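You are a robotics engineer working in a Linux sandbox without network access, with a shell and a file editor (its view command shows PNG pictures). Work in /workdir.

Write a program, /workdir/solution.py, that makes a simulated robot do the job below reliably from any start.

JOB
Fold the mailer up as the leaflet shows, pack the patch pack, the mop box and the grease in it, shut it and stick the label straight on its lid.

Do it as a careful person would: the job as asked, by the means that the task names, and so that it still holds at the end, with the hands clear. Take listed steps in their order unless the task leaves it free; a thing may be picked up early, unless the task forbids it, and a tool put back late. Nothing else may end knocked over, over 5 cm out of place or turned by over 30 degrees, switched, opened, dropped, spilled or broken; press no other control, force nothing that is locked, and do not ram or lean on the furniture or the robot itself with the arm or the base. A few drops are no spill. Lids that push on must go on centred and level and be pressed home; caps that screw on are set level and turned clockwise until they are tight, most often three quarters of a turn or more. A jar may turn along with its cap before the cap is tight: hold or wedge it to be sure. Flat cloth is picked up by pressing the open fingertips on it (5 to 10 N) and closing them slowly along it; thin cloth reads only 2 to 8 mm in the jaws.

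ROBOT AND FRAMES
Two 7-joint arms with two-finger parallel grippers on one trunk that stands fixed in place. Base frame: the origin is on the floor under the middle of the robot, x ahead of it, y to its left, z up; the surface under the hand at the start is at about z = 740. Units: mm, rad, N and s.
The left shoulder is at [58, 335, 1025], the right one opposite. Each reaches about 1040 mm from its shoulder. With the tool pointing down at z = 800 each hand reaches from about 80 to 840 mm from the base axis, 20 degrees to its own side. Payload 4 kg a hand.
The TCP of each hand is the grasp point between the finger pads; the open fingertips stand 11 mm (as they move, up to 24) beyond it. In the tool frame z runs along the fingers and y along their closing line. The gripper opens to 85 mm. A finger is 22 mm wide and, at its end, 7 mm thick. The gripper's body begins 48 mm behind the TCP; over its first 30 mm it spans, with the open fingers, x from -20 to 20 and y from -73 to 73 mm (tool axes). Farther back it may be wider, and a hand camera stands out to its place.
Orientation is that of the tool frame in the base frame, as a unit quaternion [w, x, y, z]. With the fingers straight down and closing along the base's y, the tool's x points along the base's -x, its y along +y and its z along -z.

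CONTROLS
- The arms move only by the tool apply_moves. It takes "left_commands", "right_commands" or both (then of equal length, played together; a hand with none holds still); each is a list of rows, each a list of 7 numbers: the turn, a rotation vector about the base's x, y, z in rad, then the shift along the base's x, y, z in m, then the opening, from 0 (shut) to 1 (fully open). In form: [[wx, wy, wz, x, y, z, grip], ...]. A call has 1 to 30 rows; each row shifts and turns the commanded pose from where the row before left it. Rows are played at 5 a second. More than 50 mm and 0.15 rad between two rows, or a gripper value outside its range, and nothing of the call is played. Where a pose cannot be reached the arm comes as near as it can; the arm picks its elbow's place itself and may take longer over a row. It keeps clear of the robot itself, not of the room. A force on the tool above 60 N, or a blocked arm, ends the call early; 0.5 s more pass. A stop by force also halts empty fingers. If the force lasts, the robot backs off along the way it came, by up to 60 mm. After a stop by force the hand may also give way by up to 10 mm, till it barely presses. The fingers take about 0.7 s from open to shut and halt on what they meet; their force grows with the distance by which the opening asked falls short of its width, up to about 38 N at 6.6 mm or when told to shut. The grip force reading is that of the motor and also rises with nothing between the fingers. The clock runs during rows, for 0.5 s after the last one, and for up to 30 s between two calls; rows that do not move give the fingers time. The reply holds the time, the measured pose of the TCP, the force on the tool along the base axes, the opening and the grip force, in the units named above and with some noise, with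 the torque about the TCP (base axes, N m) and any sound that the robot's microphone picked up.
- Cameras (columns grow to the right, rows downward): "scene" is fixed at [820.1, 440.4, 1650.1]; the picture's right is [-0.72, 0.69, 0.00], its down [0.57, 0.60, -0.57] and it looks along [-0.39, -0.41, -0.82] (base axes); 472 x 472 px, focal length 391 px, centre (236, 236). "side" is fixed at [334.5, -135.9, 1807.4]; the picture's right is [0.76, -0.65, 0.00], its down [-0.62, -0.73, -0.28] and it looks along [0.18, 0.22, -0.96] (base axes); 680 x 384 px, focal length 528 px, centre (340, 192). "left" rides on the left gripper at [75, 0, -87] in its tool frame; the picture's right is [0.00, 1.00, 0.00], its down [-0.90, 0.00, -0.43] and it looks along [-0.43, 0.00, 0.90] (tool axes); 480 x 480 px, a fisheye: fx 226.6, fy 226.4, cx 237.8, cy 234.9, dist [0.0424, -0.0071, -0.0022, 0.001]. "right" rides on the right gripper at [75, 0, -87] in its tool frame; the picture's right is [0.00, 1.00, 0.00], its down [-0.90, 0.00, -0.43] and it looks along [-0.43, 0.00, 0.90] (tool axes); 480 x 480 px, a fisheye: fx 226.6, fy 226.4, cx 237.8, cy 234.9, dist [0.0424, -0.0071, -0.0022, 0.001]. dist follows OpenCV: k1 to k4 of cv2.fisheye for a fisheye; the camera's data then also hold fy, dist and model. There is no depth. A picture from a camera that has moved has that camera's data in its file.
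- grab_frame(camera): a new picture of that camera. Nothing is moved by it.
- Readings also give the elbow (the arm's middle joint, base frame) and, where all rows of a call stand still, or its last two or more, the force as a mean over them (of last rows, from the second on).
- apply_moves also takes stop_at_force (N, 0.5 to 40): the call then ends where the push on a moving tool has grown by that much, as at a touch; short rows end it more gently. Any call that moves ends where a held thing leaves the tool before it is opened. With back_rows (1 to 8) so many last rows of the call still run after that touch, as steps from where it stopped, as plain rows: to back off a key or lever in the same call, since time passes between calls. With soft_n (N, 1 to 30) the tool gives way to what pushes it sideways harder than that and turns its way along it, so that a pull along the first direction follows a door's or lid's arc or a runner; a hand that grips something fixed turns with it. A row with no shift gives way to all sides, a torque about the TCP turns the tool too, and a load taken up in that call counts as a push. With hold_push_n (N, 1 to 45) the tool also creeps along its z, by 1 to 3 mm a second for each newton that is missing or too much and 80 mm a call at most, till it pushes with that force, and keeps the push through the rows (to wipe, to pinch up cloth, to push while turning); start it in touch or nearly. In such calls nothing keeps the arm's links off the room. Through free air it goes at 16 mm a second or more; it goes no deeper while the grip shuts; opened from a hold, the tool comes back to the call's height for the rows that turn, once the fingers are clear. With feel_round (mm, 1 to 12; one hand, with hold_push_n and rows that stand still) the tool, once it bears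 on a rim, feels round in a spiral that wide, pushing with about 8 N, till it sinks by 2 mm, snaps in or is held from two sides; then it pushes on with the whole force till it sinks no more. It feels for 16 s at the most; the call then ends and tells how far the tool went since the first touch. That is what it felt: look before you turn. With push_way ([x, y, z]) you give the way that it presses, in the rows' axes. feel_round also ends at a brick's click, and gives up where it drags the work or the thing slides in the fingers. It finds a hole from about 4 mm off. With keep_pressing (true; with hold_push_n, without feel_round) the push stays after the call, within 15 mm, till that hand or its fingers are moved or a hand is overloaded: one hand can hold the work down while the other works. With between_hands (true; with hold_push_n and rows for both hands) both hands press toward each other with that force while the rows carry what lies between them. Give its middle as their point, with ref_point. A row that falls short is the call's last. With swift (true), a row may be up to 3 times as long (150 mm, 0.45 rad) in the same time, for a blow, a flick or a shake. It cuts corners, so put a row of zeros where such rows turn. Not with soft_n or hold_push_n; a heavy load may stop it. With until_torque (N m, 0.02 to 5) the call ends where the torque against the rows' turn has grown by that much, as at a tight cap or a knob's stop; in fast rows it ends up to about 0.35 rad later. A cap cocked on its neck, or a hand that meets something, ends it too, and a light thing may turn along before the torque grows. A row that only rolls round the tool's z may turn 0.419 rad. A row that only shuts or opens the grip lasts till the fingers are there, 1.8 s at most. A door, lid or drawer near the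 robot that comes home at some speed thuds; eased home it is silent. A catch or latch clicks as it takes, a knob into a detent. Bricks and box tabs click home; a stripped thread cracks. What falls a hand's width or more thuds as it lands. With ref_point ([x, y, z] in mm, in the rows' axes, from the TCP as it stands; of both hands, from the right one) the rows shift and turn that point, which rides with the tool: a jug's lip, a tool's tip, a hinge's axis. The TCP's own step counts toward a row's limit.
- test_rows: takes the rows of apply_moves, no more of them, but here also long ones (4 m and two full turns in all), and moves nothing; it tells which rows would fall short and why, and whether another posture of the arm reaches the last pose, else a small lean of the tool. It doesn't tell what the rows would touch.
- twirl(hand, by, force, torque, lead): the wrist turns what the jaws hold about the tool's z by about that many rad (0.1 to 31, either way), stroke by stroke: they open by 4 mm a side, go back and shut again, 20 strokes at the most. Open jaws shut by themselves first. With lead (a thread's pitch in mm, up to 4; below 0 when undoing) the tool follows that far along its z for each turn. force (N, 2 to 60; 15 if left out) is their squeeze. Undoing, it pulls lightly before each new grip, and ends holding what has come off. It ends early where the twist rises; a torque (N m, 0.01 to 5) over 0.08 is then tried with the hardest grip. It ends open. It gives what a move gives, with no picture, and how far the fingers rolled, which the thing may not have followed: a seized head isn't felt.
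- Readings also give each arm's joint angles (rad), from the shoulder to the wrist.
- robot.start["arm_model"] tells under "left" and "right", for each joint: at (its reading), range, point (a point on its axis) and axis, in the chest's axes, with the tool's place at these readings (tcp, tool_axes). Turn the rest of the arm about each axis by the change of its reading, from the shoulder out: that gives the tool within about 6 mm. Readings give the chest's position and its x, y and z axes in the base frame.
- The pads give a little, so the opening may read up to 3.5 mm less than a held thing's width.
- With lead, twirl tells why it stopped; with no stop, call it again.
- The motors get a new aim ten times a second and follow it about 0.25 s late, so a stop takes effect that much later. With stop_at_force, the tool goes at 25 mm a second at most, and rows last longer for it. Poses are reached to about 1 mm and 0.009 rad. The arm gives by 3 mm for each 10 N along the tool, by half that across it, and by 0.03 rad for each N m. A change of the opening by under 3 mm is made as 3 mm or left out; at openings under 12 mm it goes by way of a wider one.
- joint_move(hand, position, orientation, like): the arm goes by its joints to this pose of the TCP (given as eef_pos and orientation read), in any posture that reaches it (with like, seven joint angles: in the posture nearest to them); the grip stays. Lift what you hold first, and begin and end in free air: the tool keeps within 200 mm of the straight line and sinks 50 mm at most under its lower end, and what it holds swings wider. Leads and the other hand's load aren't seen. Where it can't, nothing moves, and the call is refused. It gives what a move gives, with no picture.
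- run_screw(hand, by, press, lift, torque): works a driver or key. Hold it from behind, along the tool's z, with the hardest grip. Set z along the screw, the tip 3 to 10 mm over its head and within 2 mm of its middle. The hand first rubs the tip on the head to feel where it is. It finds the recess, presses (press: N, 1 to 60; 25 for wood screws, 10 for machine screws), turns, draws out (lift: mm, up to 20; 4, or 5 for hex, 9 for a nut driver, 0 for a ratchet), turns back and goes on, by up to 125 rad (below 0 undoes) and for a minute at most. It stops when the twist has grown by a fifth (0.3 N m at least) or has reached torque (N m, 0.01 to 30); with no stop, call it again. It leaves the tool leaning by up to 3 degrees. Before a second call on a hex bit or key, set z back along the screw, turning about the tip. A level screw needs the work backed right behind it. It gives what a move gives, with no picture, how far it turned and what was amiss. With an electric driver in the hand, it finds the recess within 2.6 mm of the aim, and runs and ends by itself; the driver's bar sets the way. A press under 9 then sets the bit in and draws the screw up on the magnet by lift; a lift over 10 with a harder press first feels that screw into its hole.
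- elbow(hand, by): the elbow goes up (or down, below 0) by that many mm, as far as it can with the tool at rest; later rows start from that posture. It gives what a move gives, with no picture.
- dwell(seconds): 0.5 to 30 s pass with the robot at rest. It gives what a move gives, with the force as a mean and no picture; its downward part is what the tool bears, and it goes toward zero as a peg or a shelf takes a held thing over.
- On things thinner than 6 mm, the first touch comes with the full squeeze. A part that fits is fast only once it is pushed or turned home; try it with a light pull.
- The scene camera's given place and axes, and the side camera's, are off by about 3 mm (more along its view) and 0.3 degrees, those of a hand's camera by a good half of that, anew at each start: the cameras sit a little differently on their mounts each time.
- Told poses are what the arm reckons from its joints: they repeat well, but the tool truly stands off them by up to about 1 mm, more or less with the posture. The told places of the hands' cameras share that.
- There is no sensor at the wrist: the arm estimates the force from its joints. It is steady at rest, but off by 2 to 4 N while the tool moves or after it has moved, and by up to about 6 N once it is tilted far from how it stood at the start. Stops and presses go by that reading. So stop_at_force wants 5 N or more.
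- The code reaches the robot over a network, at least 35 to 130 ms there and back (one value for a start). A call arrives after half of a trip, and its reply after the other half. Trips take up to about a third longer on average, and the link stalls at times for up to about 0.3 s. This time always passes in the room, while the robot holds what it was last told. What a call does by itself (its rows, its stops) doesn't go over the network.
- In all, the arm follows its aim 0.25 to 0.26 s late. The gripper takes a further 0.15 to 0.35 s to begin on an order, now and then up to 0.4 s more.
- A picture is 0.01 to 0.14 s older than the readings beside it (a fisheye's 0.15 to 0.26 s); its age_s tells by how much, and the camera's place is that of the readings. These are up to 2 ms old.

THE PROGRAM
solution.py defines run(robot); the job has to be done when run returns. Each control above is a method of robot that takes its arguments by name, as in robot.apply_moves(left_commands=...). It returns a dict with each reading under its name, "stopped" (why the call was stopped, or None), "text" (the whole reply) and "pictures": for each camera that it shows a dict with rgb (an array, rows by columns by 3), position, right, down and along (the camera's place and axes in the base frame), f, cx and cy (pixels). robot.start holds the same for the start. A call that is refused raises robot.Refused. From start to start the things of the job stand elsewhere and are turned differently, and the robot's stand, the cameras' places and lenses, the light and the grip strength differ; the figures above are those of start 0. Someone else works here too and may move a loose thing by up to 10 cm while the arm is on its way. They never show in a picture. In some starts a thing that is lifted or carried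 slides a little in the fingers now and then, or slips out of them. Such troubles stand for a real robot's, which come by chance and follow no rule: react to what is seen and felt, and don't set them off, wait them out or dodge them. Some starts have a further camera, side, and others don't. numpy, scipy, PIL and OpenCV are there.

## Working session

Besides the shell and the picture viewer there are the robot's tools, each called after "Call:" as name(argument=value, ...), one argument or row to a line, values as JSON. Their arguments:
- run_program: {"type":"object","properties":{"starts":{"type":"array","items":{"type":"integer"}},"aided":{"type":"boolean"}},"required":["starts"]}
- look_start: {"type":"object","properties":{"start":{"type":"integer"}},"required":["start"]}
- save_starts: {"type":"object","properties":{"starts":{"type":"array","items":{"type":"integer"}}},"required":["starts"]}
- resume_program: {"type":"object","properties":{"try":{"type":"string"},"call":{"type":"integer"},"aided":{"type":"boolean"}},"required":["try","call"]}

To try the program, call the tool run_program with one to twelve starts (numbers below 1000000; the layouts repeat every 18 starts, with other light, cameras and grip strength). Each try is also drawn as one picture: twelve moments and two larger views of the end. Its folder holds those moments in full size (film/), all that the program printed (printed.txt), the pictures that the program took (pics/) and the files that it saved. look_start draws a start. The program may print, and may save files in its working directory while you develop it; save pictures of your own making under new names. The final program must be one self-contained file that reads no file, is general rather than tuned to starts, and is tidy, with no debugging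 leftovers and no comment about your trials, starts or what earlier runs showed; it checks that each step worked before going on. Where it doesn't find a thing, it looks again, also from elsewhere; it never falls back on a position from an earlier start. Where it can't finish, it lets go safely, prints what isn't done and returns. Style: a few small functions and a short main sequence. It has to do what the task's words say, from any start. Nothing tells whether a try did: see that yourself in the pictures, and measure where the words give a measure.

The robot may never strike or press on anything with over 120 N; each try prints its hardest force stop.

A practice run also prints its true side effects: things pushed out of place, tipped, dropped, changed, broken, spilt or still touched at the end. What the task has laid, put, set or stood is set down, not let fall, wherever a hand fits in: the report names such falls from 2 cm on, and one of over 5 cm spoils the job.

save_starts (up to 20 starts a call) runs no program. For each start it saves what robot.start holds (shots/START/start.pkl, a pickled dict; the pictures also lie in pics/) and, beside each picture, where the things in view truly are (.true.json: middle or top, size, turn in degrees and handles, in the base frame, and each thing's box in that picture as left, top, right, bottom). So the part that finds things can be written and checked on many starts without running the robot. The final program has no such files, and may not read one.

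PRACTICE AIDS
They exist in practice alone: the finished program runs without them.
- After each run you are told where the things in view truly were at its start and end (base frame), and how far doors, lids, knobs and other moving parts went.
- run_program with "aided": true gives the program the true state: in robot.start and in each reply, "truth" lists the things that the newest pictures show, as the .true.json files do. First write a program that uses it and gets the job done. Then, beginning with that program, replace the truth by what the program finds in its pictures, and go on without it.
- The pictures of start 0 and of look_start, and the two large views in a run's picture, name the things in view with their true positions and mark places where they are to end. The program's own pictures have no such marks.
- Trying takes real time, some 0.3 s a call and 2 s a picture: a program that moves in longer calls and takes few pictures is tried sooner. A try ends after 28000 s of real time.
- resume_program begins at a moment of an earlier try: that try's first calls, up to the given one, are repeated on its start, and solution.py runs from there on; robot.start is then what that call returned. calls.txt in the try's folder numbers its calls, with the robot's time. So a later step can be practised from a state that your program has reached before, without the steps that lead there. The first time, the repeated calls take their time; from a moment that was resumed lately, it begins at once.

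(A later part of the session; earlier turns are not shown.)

Call:
run_program(
  starts=[72,73,74,76,77,80],
)

```text
start 72: the program ran to its end; ended at 1024 s after 483 calls; force stops 0; side effects: none; picture: runs/066_start72/film.png
truly, at the start (base frame, mm): mailer middle [537.0, 48.0, 741.0], turned -53.0 degrees; patch pack middle [417.0, 320.0, 749.0], turned 112.0 degrees; mailer inside top [540.0, 51.0, 743.0], turned -53.0 degrees; mop box middle [633.0, 349.0, 748.0], turned 144.0 degrees; grease middle [414.0, -311.0, 750.0], turned -138.0 degrees; label middle [647.0, -322.0, 816.0], turned -62.0 degrees; mailer left inner wall middle [421.0, 201.0, 741.0], turned to 0.0 degrees (shut 90.0, open 0.0); mailer left back ear middle [531.0, 195.0, 741.0], turned to 0.0 degrees (shut 90.0, open 0.0); mailer left wall top middle [440.0, 176.0, 741.0], turned to 0.0 degrees (shut 90.0, open 0.0); mailer left outer wall middle [460.0, 150.0, 741.0], turned to -0.0 degrees (shut 90.0, open 0.0); mailer left lid wing middle [607.0, 237.0, 741.0], turned to 0.0 degrees (shut 90.0, open 0.0); mailer right front ear middle [542.0, -98.0, 741.0], turned to -0.0 degrees (shut 90.0, open 0.0); pitted paddle middle [465.0, 475.0, 778.0], turned -90.0 degrees; mailer front wall middle [469.0, -3.0, 741.0], turned to 0.0 degrees (shut 90.0, open 0.0); mailer left front ear middle [397.0, 93.0, 741.0], turned to -0.0 degrees (shut 90.0, open 0.0); mailer back wall middle [605.0, 100.0, 741.0], turned to -0.0 degrees (shut 90.0, open 0.0)
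truly, at the end (base frame, mm): mailer middle [544.0, 58.0, 741.0], turned -91.0 degrees; patch pack middle [550.0, 109.0, 752.0], turned -3.0 degrees; mailer inside top [548.0, 58.0, 743.0], turned -91.0 degrees; mop box middle [543.0, 2.0, 751.0], turned 0.0 degrees; grease middle [545.0, 53.0, 753.0], turned -1.0 degrees; label middle [544.0, 40.0, 799.0], turned -90.0 degrees; mailer left wall top middle [545.0, 153.0, 799.0], turned to 92.0 degrees (shut 90.0, open 0.0); mailer left front ear middle [513.0, 153.0, 769.0], turned to 89.5 degrees (shut 90.0, open 0.0); mailer left lid wing middle [546.0, 145.0, 776.0], turned to 90.8 degrees (shut 90.0, open 0.0); mailer left outer wall middle [545.0, 156.0, 771.0], turned to 89.5 degrees (shut 90.0, open 0.0); mailer left inner wall middle [545.0, 149.0, 771.0], turned to 87.3 degrees (shut 90.0, open 0.0); mailer left back ear middle [576.0, 153.0, 769.0], turned to 89.5 degrees (shut 90.0, open 0.0); mailer lid middle [545.0, 58.0, 797.0], turned to 91.5 degrees (shut 90.0, open 0.0); mailer right wall top middle [543.0, -37.0, 799.0], turned to 92.4 degrees (shut 90.0, open 0.0); mailer front wall middle [487.0, 59.0, 770.0], turned to 89.3 degrees (shut 90.0, open 0.0); mailer tuck flap middle [490.0, 59.0, 769.0], turned to 88.0 degrees (shut 90.0, open 0.0)
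truly, parts that move: mailer left inner wall turns from 90 (shut) to 0 (open) degrees: 0 at the start, 0 to 110.1 on the way, 87.3 at the end; mailer left back ear turns from 90 (shut) to 0 (open) degrees: 0 at the start, -26.8 to 150.3 on the way, 89.5 at the end; mailer left wall top turns from 90 (shut) to 0 (open) degrees: 0 at the start, 0 to 93.7 on the way, 92 at the end; mailer left outer wall turns from 90 (shut) to 0 (open) degrees: -0 at the start, -0 to 90.4 on the way, 89.5 at the end; mailer left lid wing turns from 90 (shut) to 0 (open) degrees: 0 at the start, -11.7 to 159.5 on the way, 90.8 at the end; mailer right front ear turns from 90 (shut) to 0 (open) degrees: -0 at the start, -3.1 to 151.7 on the way, 89.5 at the end; mailer front wall turns from 90 (shut) to 0 (open) degrees: 0 at the start, -0.1 to 136.1 on the way, 89.3 at the end; mailer left front ear turns from 90 (shut) to 0 (open) degrees: -0 at the start, -3.1 to 151.6 on the way, 89.5 at the end
Interrupted: stopped in row 16 (left hand): the held thing left the tool; the commanded pose is now the measured one
The mailer is folded, packed, shut and labelled.

start 73: the program ran to its end; ended at 763 s after 373 calls; force stops 0; side effects: none; picture: runs/066_start73/film.png
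truly, at the start (base frame, mm): mailer middle [436.0, -46.0, 741.0], turned -106.0 degrees; patch pack middle [397.0, 239.0, 749.0], turned -6.0 degrees; mailer inside top [440.0, -47.0, 743.0], turned -106.0 degrees; mop box middle [505.0, 311.0, 748.0], turned -136.0 degrees; grease middle [664.0, -246.0, 750.0], turned -162.0 degrees; label middle [569.0, -370.0, 816.0], turned -105.0 degrees; mailer right outer wall middle [402.0, -168.0, 741.0], turned to -0.0 degrees (shut 90.0, open 0.0); mailer right wall top middle [393.0, -200.0, 741.0], turned to 0.0 degrees (shut 90.0, open 0.0); mailer left inner wall middle [489.0, 139.0, 741.0], turned to 0.0 degrees (shut 90.0, open 0.0); mailer right inner wall middle [384.0, -230.0, 741.0], turned to 0.0 degrees (shut 90.0, open 0.0); mailer left wall top middle [480.0, 108.0, 741.0], turned to 0.0 degrees (shut 90.0, open 0.0); mailer right back ear middle [485.0, -184.0, 741.0], turned to 0.0 degrees (shut 90.0, open 0.0); mailer left front ear middle [388.0, 92.0, 741.0], turned to -0.0 degrees (shut 90.0, open 0.0); mailer left outer wall middle [471.0, 77.0, 741.0], turned to -0.0 degrees (shut 90.0, open 0.0); mailer right front ear middle [323.0, -138.0, 741.0], turned to -0.0 degrees (shut 90.0, open 0.0); mailer right lid wing middle [571.0, -196.0, 741.0], turned to 0.0 degrees (shut 90.0, open 0.0)
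truly, at the end (base frame, mm): mailer middle [555.0, 4.0, 741.0], turned -90.0 degrees; patch pack middle [557.0, 52.0, 752.0], turned 179.0 degrees; mailer inside top [559.0, 4.0, 743.0], turned -90.0 degrees; mop box middle [560.0, -51.0, 751.0], turned -175.0 degrees; grease middle [777.0, -241.0, 750.0], turned 180.0 degrees; label middle [569.0, -370.0, 816.0], turned -105.0 degrees; mailer left lid wing middle [608.0, 112.0, 855.0], turned to 9.7 degrees (shut 90.0, open 0.0); mailer right lid wing middle [612.0, -105.0, 855.0], turned to 0.2 degrees (shut 90.0, open 0.0); mailer right wall top middle [555.0, -92.0, 799.0], turned to 92.8 degrees (shut 90.0, open 0.0); mailer left wall top middle [554.0, 99.0, 799.0], turned to 92.8 degrees (shut 90.0, open 0.0); mailer right front ear middle [523.0, -92.0, 770.0], turned to 89.5 degrees (shut 90.0, open 0.0); mailer tuck flap middle [613.0, 4.0, 935.0], turned to 0.0 degrees (shut 90.0, open 0.0); mailer right outer wall middle [555.0, -95.0, 771.0], turned to 89.5 degrees (shut 90.0, open 0.0); mailer left front ear middle [523.0, 99.0, 770.0], turned to 89.5 degrees (shut 90.0, open 0.0); mailer left outer wall middle [554.0, 102.0, 771.0], turned to 89.5 degrees (shut 90.0, open 0.0); mailer right inner wall middle [555.0, -88.0, 771.0], turned to 86.5 degrees (shut 90.0, open 0.0)
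truly, parts that move: mailer right outer wall turns from 90 (shut) to 0 (open) degrees: -0 at the start, -0 to 90.4 on the way, 89.5 at the end; mailer right wall top turns from 90 (shut) to 0 (open) degrees: 0 at the start, -0.4 to 99.7 on the way, 92.8 at the end; mailer left inner wall turns from 90 (shut) to 0 (open) degrees: 0 at the start, 0 to 99.9 on the way, 86.5 at the end; mailer right inner wall turns from 90 (shut) to 0 (open) degrees: 0 at the start, 0 to 110.3 on the way, 86.5 at the end; mailer left wall top turns from 90 (shut) to 0 (open) degrees: 0 at the start, 0 to 94.3 on the way, 92.8 at the end; mailer right back ear turns from 90 (shut) to 0 (open) degrees: 0 at the start, -24.5 to 146.6 on the way, 89.5 at the end; mailer left front ear turns from 90 (shut) to 0 (open) degrees: -0 at the start, -2.9 to 152.9 on the way, 89.5 at the end; mailer left outer wall turns from 90 (shut) to 0 (open) degrees: -0 at the start, -0 to 90.5 on the way, 89.5 at the end
Interrupted: out of reach, approached as far as the arm can: row 9 (row 9: joint 4 at its end (1 is at the shoulder); short by 19.0 mm and 0.0 rad)
Interrupted: out of reach, approached as far as the arm can: row 9 (row 9: joint 4 at its end (1 is at the shoulder); short by 19.0 mm and 0.0 rad)
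Interrupted: out of reach, approached as far as the arm can: row 9 (row 9: joint 4 at its end (1 is at the shoulder); short by 19.0 mm and 0.0 rad)
Interrupted: out of reach, approached as far as the arm can: row 9 (row 9: joint 4 at its end (1 is at the shoulder); short by 19.0 mm and 0.0 rad)
Interrupted: out of reach, approached as far as the arm can: row 9 (row 9: joint 4 at its end (1 is at the shoulder); short by 17.0 mm and 0.0 rad)
Stopped: it was not seen to work. Not done: pack the grease, fold the tuck flap, fold the left wing, fold the right wing, shut the lid, peel the label off, stick the label on.

start 74: the program ran to its end; ended at 923 s after 439 calls; force stops 0; side effects: none; picture: runs/066_start74/film.png
truly, at the start (base frame, mm): mailer middle [513.0, 11.0, 741.0], turned -86.0 degrees; patch pack middle [447.0, 342.0, 749.0], turned -74.0 degrees; mailer inside top [517.0, 12.0, 743.0], turned -86.0 degrees; mop box middle [643.0, 298.0, 748.0], turned 56.0 degrees; grease middle [442.0, -358.0, 750.0], turned 132.0 degrees; label middle [603.0, -298.0, 816.0], turned -112.0 degrees; mailer left wall top middle [503.0, 171.0, 742.0], turned to -0.0 degrees (shut 90.0, open 0.0); mailer left inner wall middle [501.0, 203.0, 742.0], turned to -0.0 degrees (shut 90.0, open 0.0); mailer left outer wall middle [505.0, 139.0, 741.0], turned to 0.0 degrees (shut 90.0, open 0.0); mailer left back ear middle [589.0, 136.0, 742.0], turned to 0.0 degrees (shut 90.0, open 0.0); mailer left front ear middle [421.0, 126.0, 741.0], turned to -0.0 degrees (shut 90.0, open 0.0); mailer right front ear middle [436.0, -113.0, 741.0], turned to -0.0 degrees (shut 90.0, open 0.0); mailer left lid wing middle [676.0, 130.0, 742.0], turned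 to 0.0 degrees (shut 90.0, open 0.0); mailer back wall middle [598.0, 17.0, 741.0], turned to 0.0 degrees (shut 90.0, open 0.0); mailer right wall top middle [523.0, -148.0, 741.0], turned to 0.0 degrees (shut 90.0, open 0.0); mailer right inner wall middle [525.0, -180.0, 741.0], turned to 0.0 degrees (shut 90.0, open 0.0)
truly, at the end (base frame, mm): mailer middle [545.0, 49.0, 741.0], turned -90.0 degrees; patch pack middle [553.0, 101.0, 752.0], turned 177.0 degrees; mailer inside top [549.0, 50.0, 743.0], turned -90.0 degrees; mop box middle [552.0, -1.0, 751.0], turned -172.0 degrees; grease middle [549.0, 45.0, 753.0], turned -179.0 degrees; label middle [545.0, 29.0, 799.0], turned -90.0 degrees; mailer left wall top middle [545.0, 145.0, 800.0], turned to 89.2 degrees (shut 90.0, open 0.0); mailer left front ear middle [513.0, 145.0, 769.0], turned to 89.5 degrees (shut 90.0, open 0.0); mailer left lid wing middle [546.0, 136.0, 776.0], turned to 90.6 degrees (shut 90.0, open 0.0); mailer left outer wall middle [545.0, 148.0, 771.0], turned to 89.5 degrees (shut 90.0, open 0.0); mailer left inner wall middle [545.0, 141.0, 771.0], turned to 90.1 degrees (shut 90.0, open 0.0); mailer left back ear middle [576.0, 145.0, 769.0], turned to 89.5 degrees (shut 90.0, open 0.0); mailer lid middle [546.0, 49.0, 797.0], turned to 91.5 degrees (shut 90.0, open 0.0); mailer right wall top middle [545.0, -46.0, 799.0], turned to 92.7 degrees (shut 90.0, open 0.0); label feeder middle [652.0, -318.0, 777.0], turned -112.0 degrees; mailer front wall middle [488.0, 49.0, 770.0], turned to 89.4 degrees (shut 90.0, open 0.0)
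truly, parts that move: mailer left wall top turns from 90 (shut) to 0 (open) degrees: -0 at the start, -0 to 95.8 on the way, 89.2 at the end; mailer left inner wall turns from 90 (shut) to 0 (open) degrees: -0 at the start, -0 to 109.1 on the way, 90.1 at the end; mailer left outer wall turns from 90 (shut) to 0 (open) degrees: 0 at the start, 0 to 90.4 on the way, 89.5 at the end; mailer left back ear turns from 90 (shut) to 0 (open) degrees: 0 at the start, -26.5 to 150 on the way, 89.5 at the end; mailer left front ear turns from 90 (shut) to 0 (open) degrees: -0 at the start, -2.1 to 156.1 on the way, 89.5 at the end; mailer right front ear turns from 90 (shut) to 0 (open) degrees: -0 at the start, -2.1 to 150.6 on the way, 89.5 at the end; mailer left lid wing turns from 90 (shut) to 0 (open) degrees: 0 at the start, -11.2 to 158.1 on the way, 90.6 at the end; mailer back wall turns from 90 (shut) to 0 (open) degrees: 0 at the start, 0 to 147.3 on the way, 90.9 at the end
The mailer is folded, packed, shut and labelled.

start 76: the program ran to its end; ended at 1194 s after 585 calls; force stops 0; side effects: none; picture: runs/066_start76/film.png
truly, at the start (base frame, mm): mailer middle [433.0, 39.0, 741.0], turned -113.0 degrees; patch pack middle [564.0, 335.0, 749.0], turned -40.0 degrees; mailer inside top [437.0, 38.0, 743.0], turned -113.0 degrees; mop box middle [450.0, 368.0, 748.0], turned 4.0 degrees; grease middle [465.0, -180.0, 750.0], turned -40.0 degrees; label middle [463.0, -292.0, 816.0], turned -123.0 degrees; mailer right lid wing middle [546.0, -127.0, 741.0], turned to 0.0 degrees (shut 90.0, open 0.0); mailer right back ear middle [463.0, -104.0, 741.0], turned to 0.0 degrees (shut 90.0, open 0.0); mailer left inner wall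 middle [509.0, 215.0, 741.0], turned to 0.0 degrees (shut 90.0, open 0.0); label feeder middle [507.0, -321.0, 777.0], turned -123.0 degrees; mailer left wall top middle [496.0, 186.0, 741.0], turned to 0.0 degrees (shut 90.0, open 0.0); mailer lid middle [589.0, -28.0, 741.0], turned to -0.0 degrees (shut 90.0, open 0.0); mailer back wall middle [512.0, 6.0, 741.0], turned to -0.0 degrees (shut 90.0, open 0.0); mailer right outer wall middle [382.0, -78.0, 741.0], turned to -0.0 degrees (shut 90.0, open 0.0); mailer right wall top middle [370.0, -107.0, 741.0], turned to 0.0 degrees (shut 90.0, open 0.0); mailer left outer wall middle [483.0, 157.0, 741.0], turned to -0.0 degrees (shut 90.0, open 0.0)
truly, at the end (base frame, mm): mailer middle [544.0, 54.0, 741.0], turned -90.0 degrees; patch pack middle [543.0, 107.0, 752.0], turned 178.0 degrees; mailer inside top [548.0, 54.0, 743.0], turned -90.0 degrees; mop box middle [550.0, -3.0, 751.0], turned -174.0 degrees; grease middle [548.0, 50.0, 753.0], turned -179.0 degrees; label middle [544.0, 35.0, 799.0], turned -90.0 degrees; mailer left wall top middle [545.0, 149.0, 800.0], turned to 90.3 degrees (shut 90.0, open 0.0); label feeder middle [507.0, -321.0, 777.0], turned -123.0 degrees; mailer left front ear middle [513.0, 149.0, 769.0], turned to 89.5 degrees (shut 90.0, open 0.0); mailer left lid wing middle [545.0, 141.0, 776.0], turned to 90.4 degrees (shut 90.0, open 0.0); mailer left outer wall middle [545.0, 153.0, 771.0], turned to 89.5 degrees (shut 90.0, open 0.0); mailer left inner wall middle [545.0, 145.0, 771.0], turned to 89.0 degrees (shut 90.0, open 0.0); mailer left back ear middle [576.0, 149.0, 769.0], turned to 89.5 degrees (shut 90.0, open 0.0); mailer lid middle [545.0, 54.0, 797.0],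 turned to 91.5 degrees (shut 90.0, open 0.0); mailer right wall top middle [544.0, -41.0, 799.0], turned to 92.4 degrees (shut 90.0, open 0.0); mailer front wall middle [487.0, 54.0, 770.0], turned to 89.3 degrees (shut 90.0, open 0.0)
truly, parts that move: mailer right lid wing turns from 90 (shut) to 0 (open) degrees: 0 at the start, 0 to 157.9 on the way, 90.1 at the end; mailer right back ear turns from 90 (shut) to 0 (open) degrees: 0 at the start, -26 to 149.7 on the way, 89.5 at the end; mailer left inner wall turns from 90 (shut) to 0 (open) degrees: 0 at the start, 0 to 109.7 on the way, 89 at the end; mailer left wall top turns from 90 (shut) to 0 (open) degrees: 0 at the start, 0 to 92.8 on the way, 90.3 at the end; mailer lid turns from 90 (shut) to 0 (open) degrees: -0 at the start, -6.2 to 91.5 on the way, 91.5 at the end; mailer back wall turns from 90 (shut) to 0 (open) degrees: -0 at the start, -0 to 147.1 on the way, 90.9 at the end; mailer right outer wall turns from 90 (shut) to 0 (open) degrees: -0 at the start, -0 to 90.4 on the way, 89.5 at the end; mailer right wall top turns from 90 (shut) to 0 (open) degrees: 0 at the start, -0.4 to 98.6 on the way, 92.4 at the end
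Interrupted: stopped in row 13 (left hand): the held thing left the tool; the commanded pose is now the measured one
Interrupted: the fingers did not pass the patch pack
Interrupted: stopped in row 8 (left hand): the held thing left the tool; the commanded pose is now the measured one
Interrupted: stopped in row 18 (left hand): the held thing left the tool; the commanded pose is now the measured one
The mailer is folded, packed, shut and labelled.

start 77: the program ran to its end; ended at 941 s after 450 calls; force stops 0; side effects: none; picture: runs/066_start77/film.png
truly, at the start (base frame, mm): mailer middle [472.0, 7.0, 741.0], turned -90.0 degrees; patch pack middle [482.0, 299.0, 749.0], turned -138.0 degrees; mailer inside top [476.0, 7.0, 743.0], turned -90.0 degrees; mop box middle [617.0, 242.0, 748.0], turned 76.0 degrees; grease middle [625.0, -383.0, 750.0], turned -116.0 degrees; label middle [710.0, -419.0, 816.0], turned -76.0 degrees; mailer left back ear middle [557.0, 127.0, 741.0], turned to 0.0 degrees (shut 90.0, open 0.0); mailer left outer wall middle [473.0, 135.0, 741.0], turned to -0.0 degrees (shut 90.0, open 0.0); mailer left wall top middle [473.0, 167.0, 741.0], turned to 0.0 degrees (shut 90.0, open 0.0); mailer left inner wall middle [473.0, 199.0, 741.0], turned to 0.0 degrees (shut 90.0, open 0.0); mailer left lid wing middle [643.0, 114.0, 741.0], turned to 0.0 degrees (shut 90.0, open 0.0); mailer left front ear middle [388.0, 128.0, 741.0], turned to -0.0 degrees (shut 90.0, open 0.0); mailer back wall middle [557.0, 7.0, 741.0], turned to -0.0 degrees (shut 90.0, open 0.0); mailer lid middle [641.0, 6.0, 741.0], turned to -0.0 degrees (shut 90.0, open 0.0); mailer front wall middle [386.0, 8.0, 741.0], turned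 to -0.0 degrees (shut 90.0, open 0.0); mailer right inner wall middle [470.0, -184.0, 741.0], turned to 0.0 degrees (shut 90.0, open 0.0)
truly, at the end (base frame, mm): mailer middle [546.0, 0.0, 741.0], turned -90.0 degrees; patch pack middle [545.0, 54.0, 752.0], turned 179.0 degrees; mailer inside top [550.0, 0.0, 743.0], turned -90.0 degrees; mop box middle [548.0, -54.0, 751.0], turned -178.0 degrees; grease middle [548.0, -4.0, 753.0], turned 1.0 degrees; label middle [544.0, -17.0, 799.0], turned -90.0 degrees; mailer left wall top middle [545.0, 95.0, 799.0], turned to 91.2 degrees (shut 90.0, open 0.0); mailer right wall top middle [546.0, -95.0, 799.0], turned to 92.4 degrees (shut 90.0, open 0.0); mailer right front ear middle [514.0, -95.0, 769.0], turned to 89.5 degrees (shut 90.0, open 0.0); mailer left front ear middle [513.0, 95.0, 769.0], turned to 89.5 degrees (shut 90.0, open 0.0); mailer left outer wall middle [545.0, 99.0, 771.0], turned to 89.5 degrees (shut 90.0, open 0.0); mailer right outer wall middle [546.0, -98.0, 771.0], turned to 89.5 degrees (shut 90.0, open 0.0); mailer left lid wing middle [546.0, 87.0, 776.0], turned to 89.9 degrees (shut 90.0, open 0.0); mailer right lid wing middle [547.0, -87.0, 776.0], turned to 90.2 degrees (shut 90.0, open 0.0); mailer left inner wall middle [545.0, 92.0, 771.0], turned to 88.1 degrees (shut 90.0, open 0.0); mailer right inner wall middle [546.0, -91.0, 771.0], turned to 86.9 degrees (shut 90.0, open 0.0)
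truly, parts that move: mailer left back ear turns from 90 (shut) to 0 (open) degrees: 0 at the start, -26 to 148.2 on the way, 89.5 at the end; mailer left outer wall turns from 90 (shut) to 0 (open) degrees: -0 at the start, -0 to 90.5 on the way, 89.5 at the end; mailer left wall top turns from 90 (shut) to 0 (open) degrees: 0 at the start, 0 to 93 on the way, 91.2 at the end; mailer left inner wall turns from 90 (shut) to 0 (open) degrees: 0 at the start, -0.1 to 110.2 on the way, 88.1 at the end; mailer left lid wing turns from 90 (shut) to 0 (open) degrees: 0 at the start, -10.3 to 158.8 on the way, 89.9 at the end; mailer left front ear turns from 90 (shut) to 0 (open) degrees: -0 at the start, -2.1 to 153.5 on the way, 89.5 at the end; mailer back wall turns from 90 (shut) to 0 (open) degrees: -0 at the start, -0 to 147.2 on the way, 90.9 at the end; mailer lid turns from 90 (shut) to 0 (open) degrees: -0 at the start, -6.8 to 91.5 on the way, 91.5 at the end
The mailer is folded, packed, shut and labelled.

start 80: the program ran to its end; ended at 1002 s after 467 calls; force stops 0; side effects: none; picture: runs/066_start80/film.png
truly, at the start (base frame, mm): mailer middle [438.0, -82.0, 741.0], turned -77.0 degrees; patch pack middle [589.0, 193.0, 749.0], turned -118.0 degrees; mailer inside top [442.0, -81.0, 743.0], turned -77.0 degrees; mop box middle [450.0, 253.0, 748.0], turned 36.0 degrees; grease middle [409.0, -413.0, 750.0], turned 108.0 degrees; label middle [515.0, -357.0, 816.0], turned -72.0 degrees; label feeder middle [565.0, -340.0, 777.0], turned -72.0 degrees; mailer right wall top middle [474.0, -238.0, 741.0], turned to 0.0 degrees (shut 90.0, open 0.0); mailer right inner wall middle [481.0, -269.0, 741.0], turned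 to 0.0 degrees (shut 90.0, open 0.0); mailer right outer wall middle [466.0, -206.0, 741.0], turned to -0.0 degrees (shut 90.0, open 0.0); mailer right back ear middle [547.0, -180.0, 741.0], turned to 0.0 degrees (shut 90.0, open 0.0); mailer right front ear middle [383.0, -218.0, 741.0], turned to -0.0 degrees (shut 90.0, open 0.0); mailer left back ear middle [494.0, 53.0, 741.0], turned to 0.0 degrees (shut 90.0, open 0.0); mailer left wall top middle [403.0, 74.0, 741.0], turned to 0.0 degrees (shut 90.0, open 0.0); mailer left outer wall middle [410.0, 42.0, 741.0], turned to -0.0 degrees (shut 90.0, open 0.0); mailer left inner wall middle [396.0, 105.0, 741.0], turned to 0.0 degrees (shut 90.0, open 0.0)
truly, at the end (base frame, mm): mailer middle [545.0, 11.0, 741.0], turned -90.0 degrees; patch pack middle [551.0, 64.0, 752.0], turned -2.0 degrees; mailer inside top [549.0, 11.0, 743.0], turned -90.0 degrees; mop box middle [551.0, -45.0, 751.0], turned -176.0 degrees; grease middle [550.0, 7.0, 753.0], turned -178.0 degrees; label middle [544.0, -8.0, 799.0], turned -91.0 degrees; mailer left wall top middle [545.0, 106.0, 799.0], turned to 91.0 degrees (shut 90.0, open 0.0); label feeder middle [565.0, -340.0, 777.0], turned -72.0 degrees; mailer right wall top middle [545.0, -84.0, 799.0], turned to 91.7 degrees (shut 90.0, open 0.0); mailer left front ear middle [513.0, 106.0, 769.0], turned to 89.5 degrees (shut 90.0, open 0.0); mailer left outer wall middle [545.0, 109.0, 771.0], turned to 89.5 degrees (shut 90.0, open 0.0); mailer left lid wing middle [546.0, 97.0, 776.0], turned to 90.9 degrees (shut 90.0, open 0.0); mailer left inner wall middle [545.0, 102.0, 771.0], turned to 88.3 degrees (shut 90.0, open 0.0); mailer right front ear middle [513.0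, -84.0, 769.0], turned to 89.5 degrees (shut 90.0, open 0.0); mailer right outer wall middle [545.0, -88.0, 771.0], turned to 89.5 degrees (shut 90.0, open 0.0); mailer left back ear middle [576.0, 106.0, 769.0], turned to 89.5 degrees (shut 90.0, open 0.0)
truly, parts that move: mailer right wall top turns from 90 (shut) to 0 (open) degrees: 0 at the start, -0.4 to 99.4 on the way, 91.7 at the end; mailer right inner wall turns from 90 (shut) to 0 (open) degrees: 0 at the start, 0 to 106 on the way, 87.6 at the end; mailer right outer wall turns from 90 (shut) to 0 (open) degrees: -0 at the start, -0 to 90.4 on the way, 89.5 at the end; mailer right back ear turns from 90 (shut) to 0 (open) degrees: 0 at the start, -24.5 to 149 on the way, 89.5 at the end; mailer right front ear turns from 90 (shut) to 0 (open) degrees: -0 at the start, -1.3 to 149.4 on the way, 89.5 at the end; mailer left back ear turns from 90 (shut) to 0 (open) degrees: 0 at the start, -24.5 to 148.3 on the way, 89.5 at the end; mailer left wall top turns from 90 (shut) to 0 (open) degrees: 0 at the start, 0 to 93 on the way, 91 at the end; mailer left outer wall turns from 90 (shut) to 0 (open) degrees: -0 at the start, -0 to 90.5 on the way, 89.5 at the end
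The mailer is folded, packed, shut and labelled.
```

View /workdir/runs/066_start73/film.png

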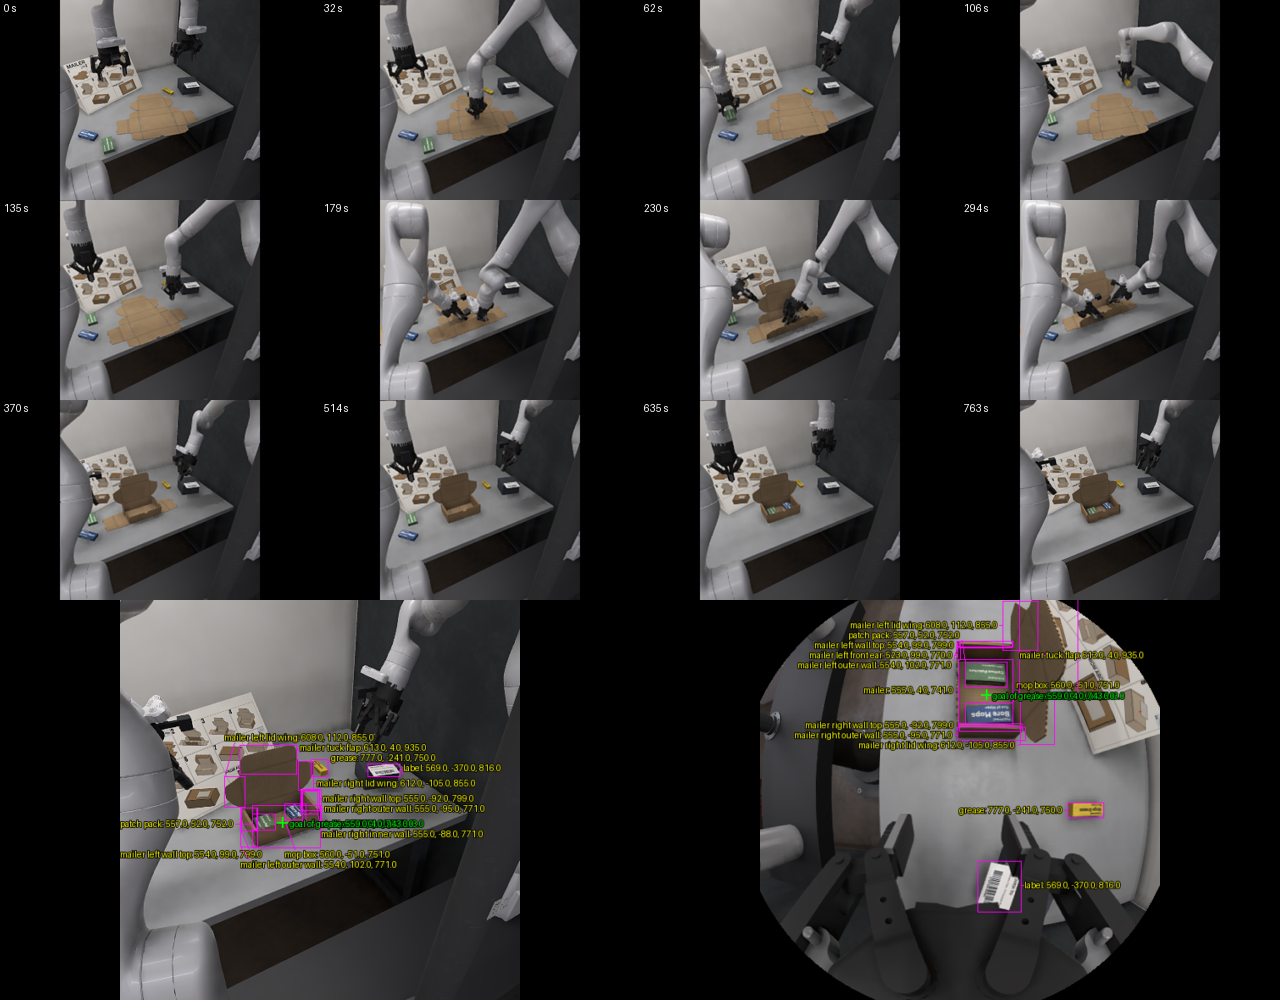

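```bash
cd /workdir && cat src/e_pack.py && cat src/h_main.py && tail -130 runs/066_start73/calls.txt | cut -c1-220
```

```text
# ---------------------------------------------------------------- packing

SLOTS = {"patch pack": (-24, -28), "mop box": (28, 28), "grease": (5, 0)}


def way_in(bench, hand, place, slot):
    """The stops from an item's place, low and clear of the lid, over a side wall to its slot."""
    s, (x, y, _), yaw = SIDE[hand], place.origin, place.yaw
    stops = [(x, y, 38, yaw)]
    if x > 510:
        stops += [(x, bench.middle - s * 247, 38, yaw), (510, bench.middle - s * 247, 38, yaw)]
        x = 510
    beside = bench.middle - s * 175
    stops += [(x, beside, 38, yaw), (510, beside, 38, (yaw + slot.yaw) / 2)]
    x, y, _ = slot.origin
    return stops + [(x, *stop, slot.yaw) for stop in ((beside, 38), (beside + s * 25, 71), (y, 71), (y, 32))]


def pack(bench, name):
    """Sets an item on the tray's floor and shoves it on toward a side wall, where the open hand has no room."""
    arms, box, (u, shove) = bench.arms, bench.box, SLOTS[name]
    hand, place = pick(bench, name)

    def slot(offset=0.0):
        return Frame(*box.point([u + offset, 3, 2.8]), box.yaw + 90 + 180 * SIDE[hand])

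    carry_item(bench, hand, way_in(bench, hand, place, slot()))
    set_down(arms, hand, slot())
    note('set down', item=(name, slot()))  #D
    arms.move({hand: arms.aim[hand].shifted(26 * Z)}, speed=80)
    if shove:
        behind, play = -np.sign(shove) * (SIZES[name][1] / 2 + 12.5), -np.sign(shove) * 5
        arms.grip(hand, 0)
        arms.move({hand: item_grip(slot(behind + play), 0, 24)})
        arms.move({hand: [item_grip(slot(behind + offset), 0) for offset in (play, shove, shove + play)]}, speed=50)
    arms.move({hand: [arms.aim[hand].shifted(110 * Z), box.pose([SIDE[hand] * 170, -40, 200], box.R.T @ arms.aim[hand].R)]})


def packed(bench, name):
    """Whether this item is seen to lie between the tray's walls."""
    bench.locate()
    bench.items[name] = bench.seek(name, partial(find_item, name=name), bench.z, bench.arms.look(*HANDS))
    note('packed', item=(name, bench.items[name]))  #D
    return (np.abs(bench.box.local(bench.items[name].origin)[:2]) < [80, 30]).all()


# ---------------------------------------------------------------- the job

def in_the_way(bench):
    needed = needed_room(bench)
    return [name for name, place in bench.items.items() if needed[paint([footprint(name, place)], 0)].any()]


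def arrange(bench):
    """Takes one step toward a clear table with the blank in its place."""
    blocking = in_the_way(bench)
    if blocking:
        park(bench, blocking[0], needed_room(bench))
    else:
        slide_blank(bench)


def arranged(bench):
    bench.arms.go_home(*HANDS, upright=True)
    views = bench.arms.look(*HANDS)
    bench.mailer = bench.seek("blank", find_blank, bench.z, views)
    bench.items = {name: bench.seek(name, partial(find_item, name=name), bench.z, views) for name in SIZES}
    note('arranged?', figures=bench.mailer)  #D
    marks = np.array([(0, 0, 0), (0, 150, 0)])
    return not in_the_way(bench) and np.abs(bench.box.point(marks) - bench.goal.point(marks)).max() < 8


def seen(angles, implied=()):
    """A check that creases stand at about these angles, which brings the implied ones with it."""
    return lambda bench: bench.locate(angles, implied)


def rolled(bench, hand):
    """Whether a side wall is seen to stand and its tabs were heard to click home."""
    squared = {"front": 88, "back": 89, f"{hand} front ear": 90, f"{hand} back ear": 90}
    return bench.locate({f"{hand} outer": 90, f"{hand} top": 93, f"{hand} inner": 86}, squared) and hand in bench.locked


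def steps_of_job():
    """Each step's name, what is done for it, how it is checked and how often it may be tried."""
    yield "lay the blank ready", arrange, arranged, 10
    yield "raise the front wall", raise_front, seen({"floor": 19, "front": 80, "back": 19}), 2
    yield "raise the back wall", raise_back, seen({"back": 83}, {"floor": 0, "front": 80, "left wing": 10}), 2
    for hand in ("right", "left"):
        ears = {f"{hand} front ear": 88, f"{hand} back ear": 85}
        yield f"fold the {hand} ears in", partial(fold_ears, hand=hand), seen(ears), 2
    for hand in ("left", "right"):
        yield f"roll the {hand} wall", partial(fold_side, hand=hand), partial(rolled, hand=hand), 3
    for name in SLOTS:
        yield f"pack the {name}", partial(pack, name=name), partial(packed, name=name), 5
    yield "fold the tuck flap", turn_tuck, seen({"tuck": 66}, {"left wing": 0}), 3
    for hand in ("left", "right"):
        yield f"fold the {hand} wing", partial(fold_wing, hand=hand), seen({f"{hand} wing": 92}), 3
    yield "shut the lid", shut, is_shut, 2
    yield "peel the label off", peel_label, peeled, 3
    yield "stick the label on", lay_label, labelled, 1


def see_through(bench, action, worked, tries):
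    """Does a step until it is seen to have worked."""
    for _ in range(tries):
        try:
            action(bench)
        except Trouble as trouble:
            print("Interrupted:", trouble)
            say("Interrupted:", trouble)  #D
            bench.arms.let_go()
        if worked(bench):
            return
    raise Trouble("it was not seen to work")


def run(robot):
    arms, steps = Arms(robot), list(steps_of_job())
    try:
        bench = Bench(arms)
        while steps:
            see_through(bench, *steps[0][1:])
            steps.pop(0)
        print("The mailer is folded, packed, shut and labelled.")
    except Trouble as trouble:
        print(f"Stopped: {trouble}. Not done: {', '.join(name for name, *_ in steps)}.")
        with suppress(Trouble):
            arms.let_go()
244 530.1 s dwell
245 536.7 s apply_moves
246 538.6 s apply_moves
247 540.4 s apply_moves
248 542.2 s apply_moves
249 543.3 s dwell
250 544.3 s apply_moves
251 546.4 s apply_moves
252 547.5 s dwell
253 548.5 s apply_moves
254 550.7 s apply_moves
255 552.9 s apply_moves
256 557.9 s joint_move
257 559.0 s dwell
258 559.1 s grab_frame
259 559.2 s grab_frame
260 560.6 s dwell
261 560.7 s grab_frame
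262 560.8 s grab_frame
263 564.2 s joint_move
264 565.9 s apply_moves
265 567.3 s apply_moves
266 568.5 s dwell
267 568.6 s grab_frame
268 569.9 s apply_moves
269 571.0 s dwell
270 571.0 s grab_frame
271 571.9 s apply_moves
272 573.3 s apply_moves
273 574.7 s apply_moves
274 575.8 s dwell
275 577.6 s apply_moves
276 578.7 s dwell
277 583.2 s apply_moves
278 585.0 s apply_moves
279 586.8 s apply_moves
280 587.9 s dwell
281 588.9 s apply_moves
282 591.4 s apply_moves
283 592.5 s dwell
284 593.5 s apply_moves
285 595.6 s apply_moves
286 598.8 s apply_moves
287 602.5 s joint_move
288 603.6 s dwell
289 603.6 s grab_frame
290 603.8 s grab_frame
291 605.1 s dwell
292 605.2 s grab_frame
293 605.3 s grab_frame
294 613.2 s joint_move
295 614.4 s apply_moves
296 616.6 s apply_moves
297 617.7 s dwell
298 617.8 s grab_frame
299 619.0 s apply_moves
300 620.1 s dwell
301 620.2 s grab_frame
302 623.3 s apply_moves
303 631.6 s joint_move
304 632.7 s joint_move
305 633.5 s apply_moves
306 634.6 s dwell
307 634.7 s grab_frame
308 634.8 s grab_frame
309 642.4 s joint_move
310 643.4 s apply_moves
311 646.3 s apply_moves
312 647.7 s apply_moves
313 648.8 s dwell
314 650.1 s apply_moves
315 657.1 s joint_move
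316 658.2 s dwell
317 658.3 s grab_frame
318 658.4 s grab_frame
319 659.7 s dwell
320 659.8 s grab_frame
321 659.9 s grab_frame
322 667.7 s joint_move
323 669.2 s apply_moves
324 672.1 s apply_moves
325 673.5 s apply_moves
326 674.6 s dwell
327 676.0 s apply_moves
328 683.0 s joint_move
329 684.1 s dwell
330 684.2 s grab_frame
331 684.3 s grab_frame
332 685.6 s dwell
333 685.7 s grab_frame
334 685.8 s grab_frame
335 693.7 s joint_move
336 694.6 s apply_moves
337 697.6 s apply_moves
338 699.0 s apply_moves
339 700.1 s dwell
340 701.2 s apply_moves
341 708.3 s joint_move
342 709.4 s dwell
343 709.4 s grab_frame
344 709.6 s grab_frame
345 710.9 s dwell
346 711.0 s grab_frame
347 711.1 s grab_frame
348 719.0 s joint_move
349 720.5 s apply_moves
350 723.3 s apply_moves
351 724.8 s apply_moves
352 725.9 s dwell
353 726.9 s apply_moves
354 733.9 s joint_move
355 734.9 s dwell
356 735.0 s grab_frame
357 735.1 s grab_frame
358 736.4 s dwell
359 736.5 s grab_frame
360 736.6 s grab_frame
361 744.5 s joint_move
362 745.9 s apply_moves
363 748.8 s apply_moves
364 750.2 s apply_moves
365 751.3 s dwell
366 752.9 s apply_moves
367 759.9 s joint_move
368 761.0 s dwell
369 761.1 s grab_frame
370 761.2 s grab_frame
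371 762.5 s dwell
372 762.6 s grab_frame
373 762.7 s grab_frame
```

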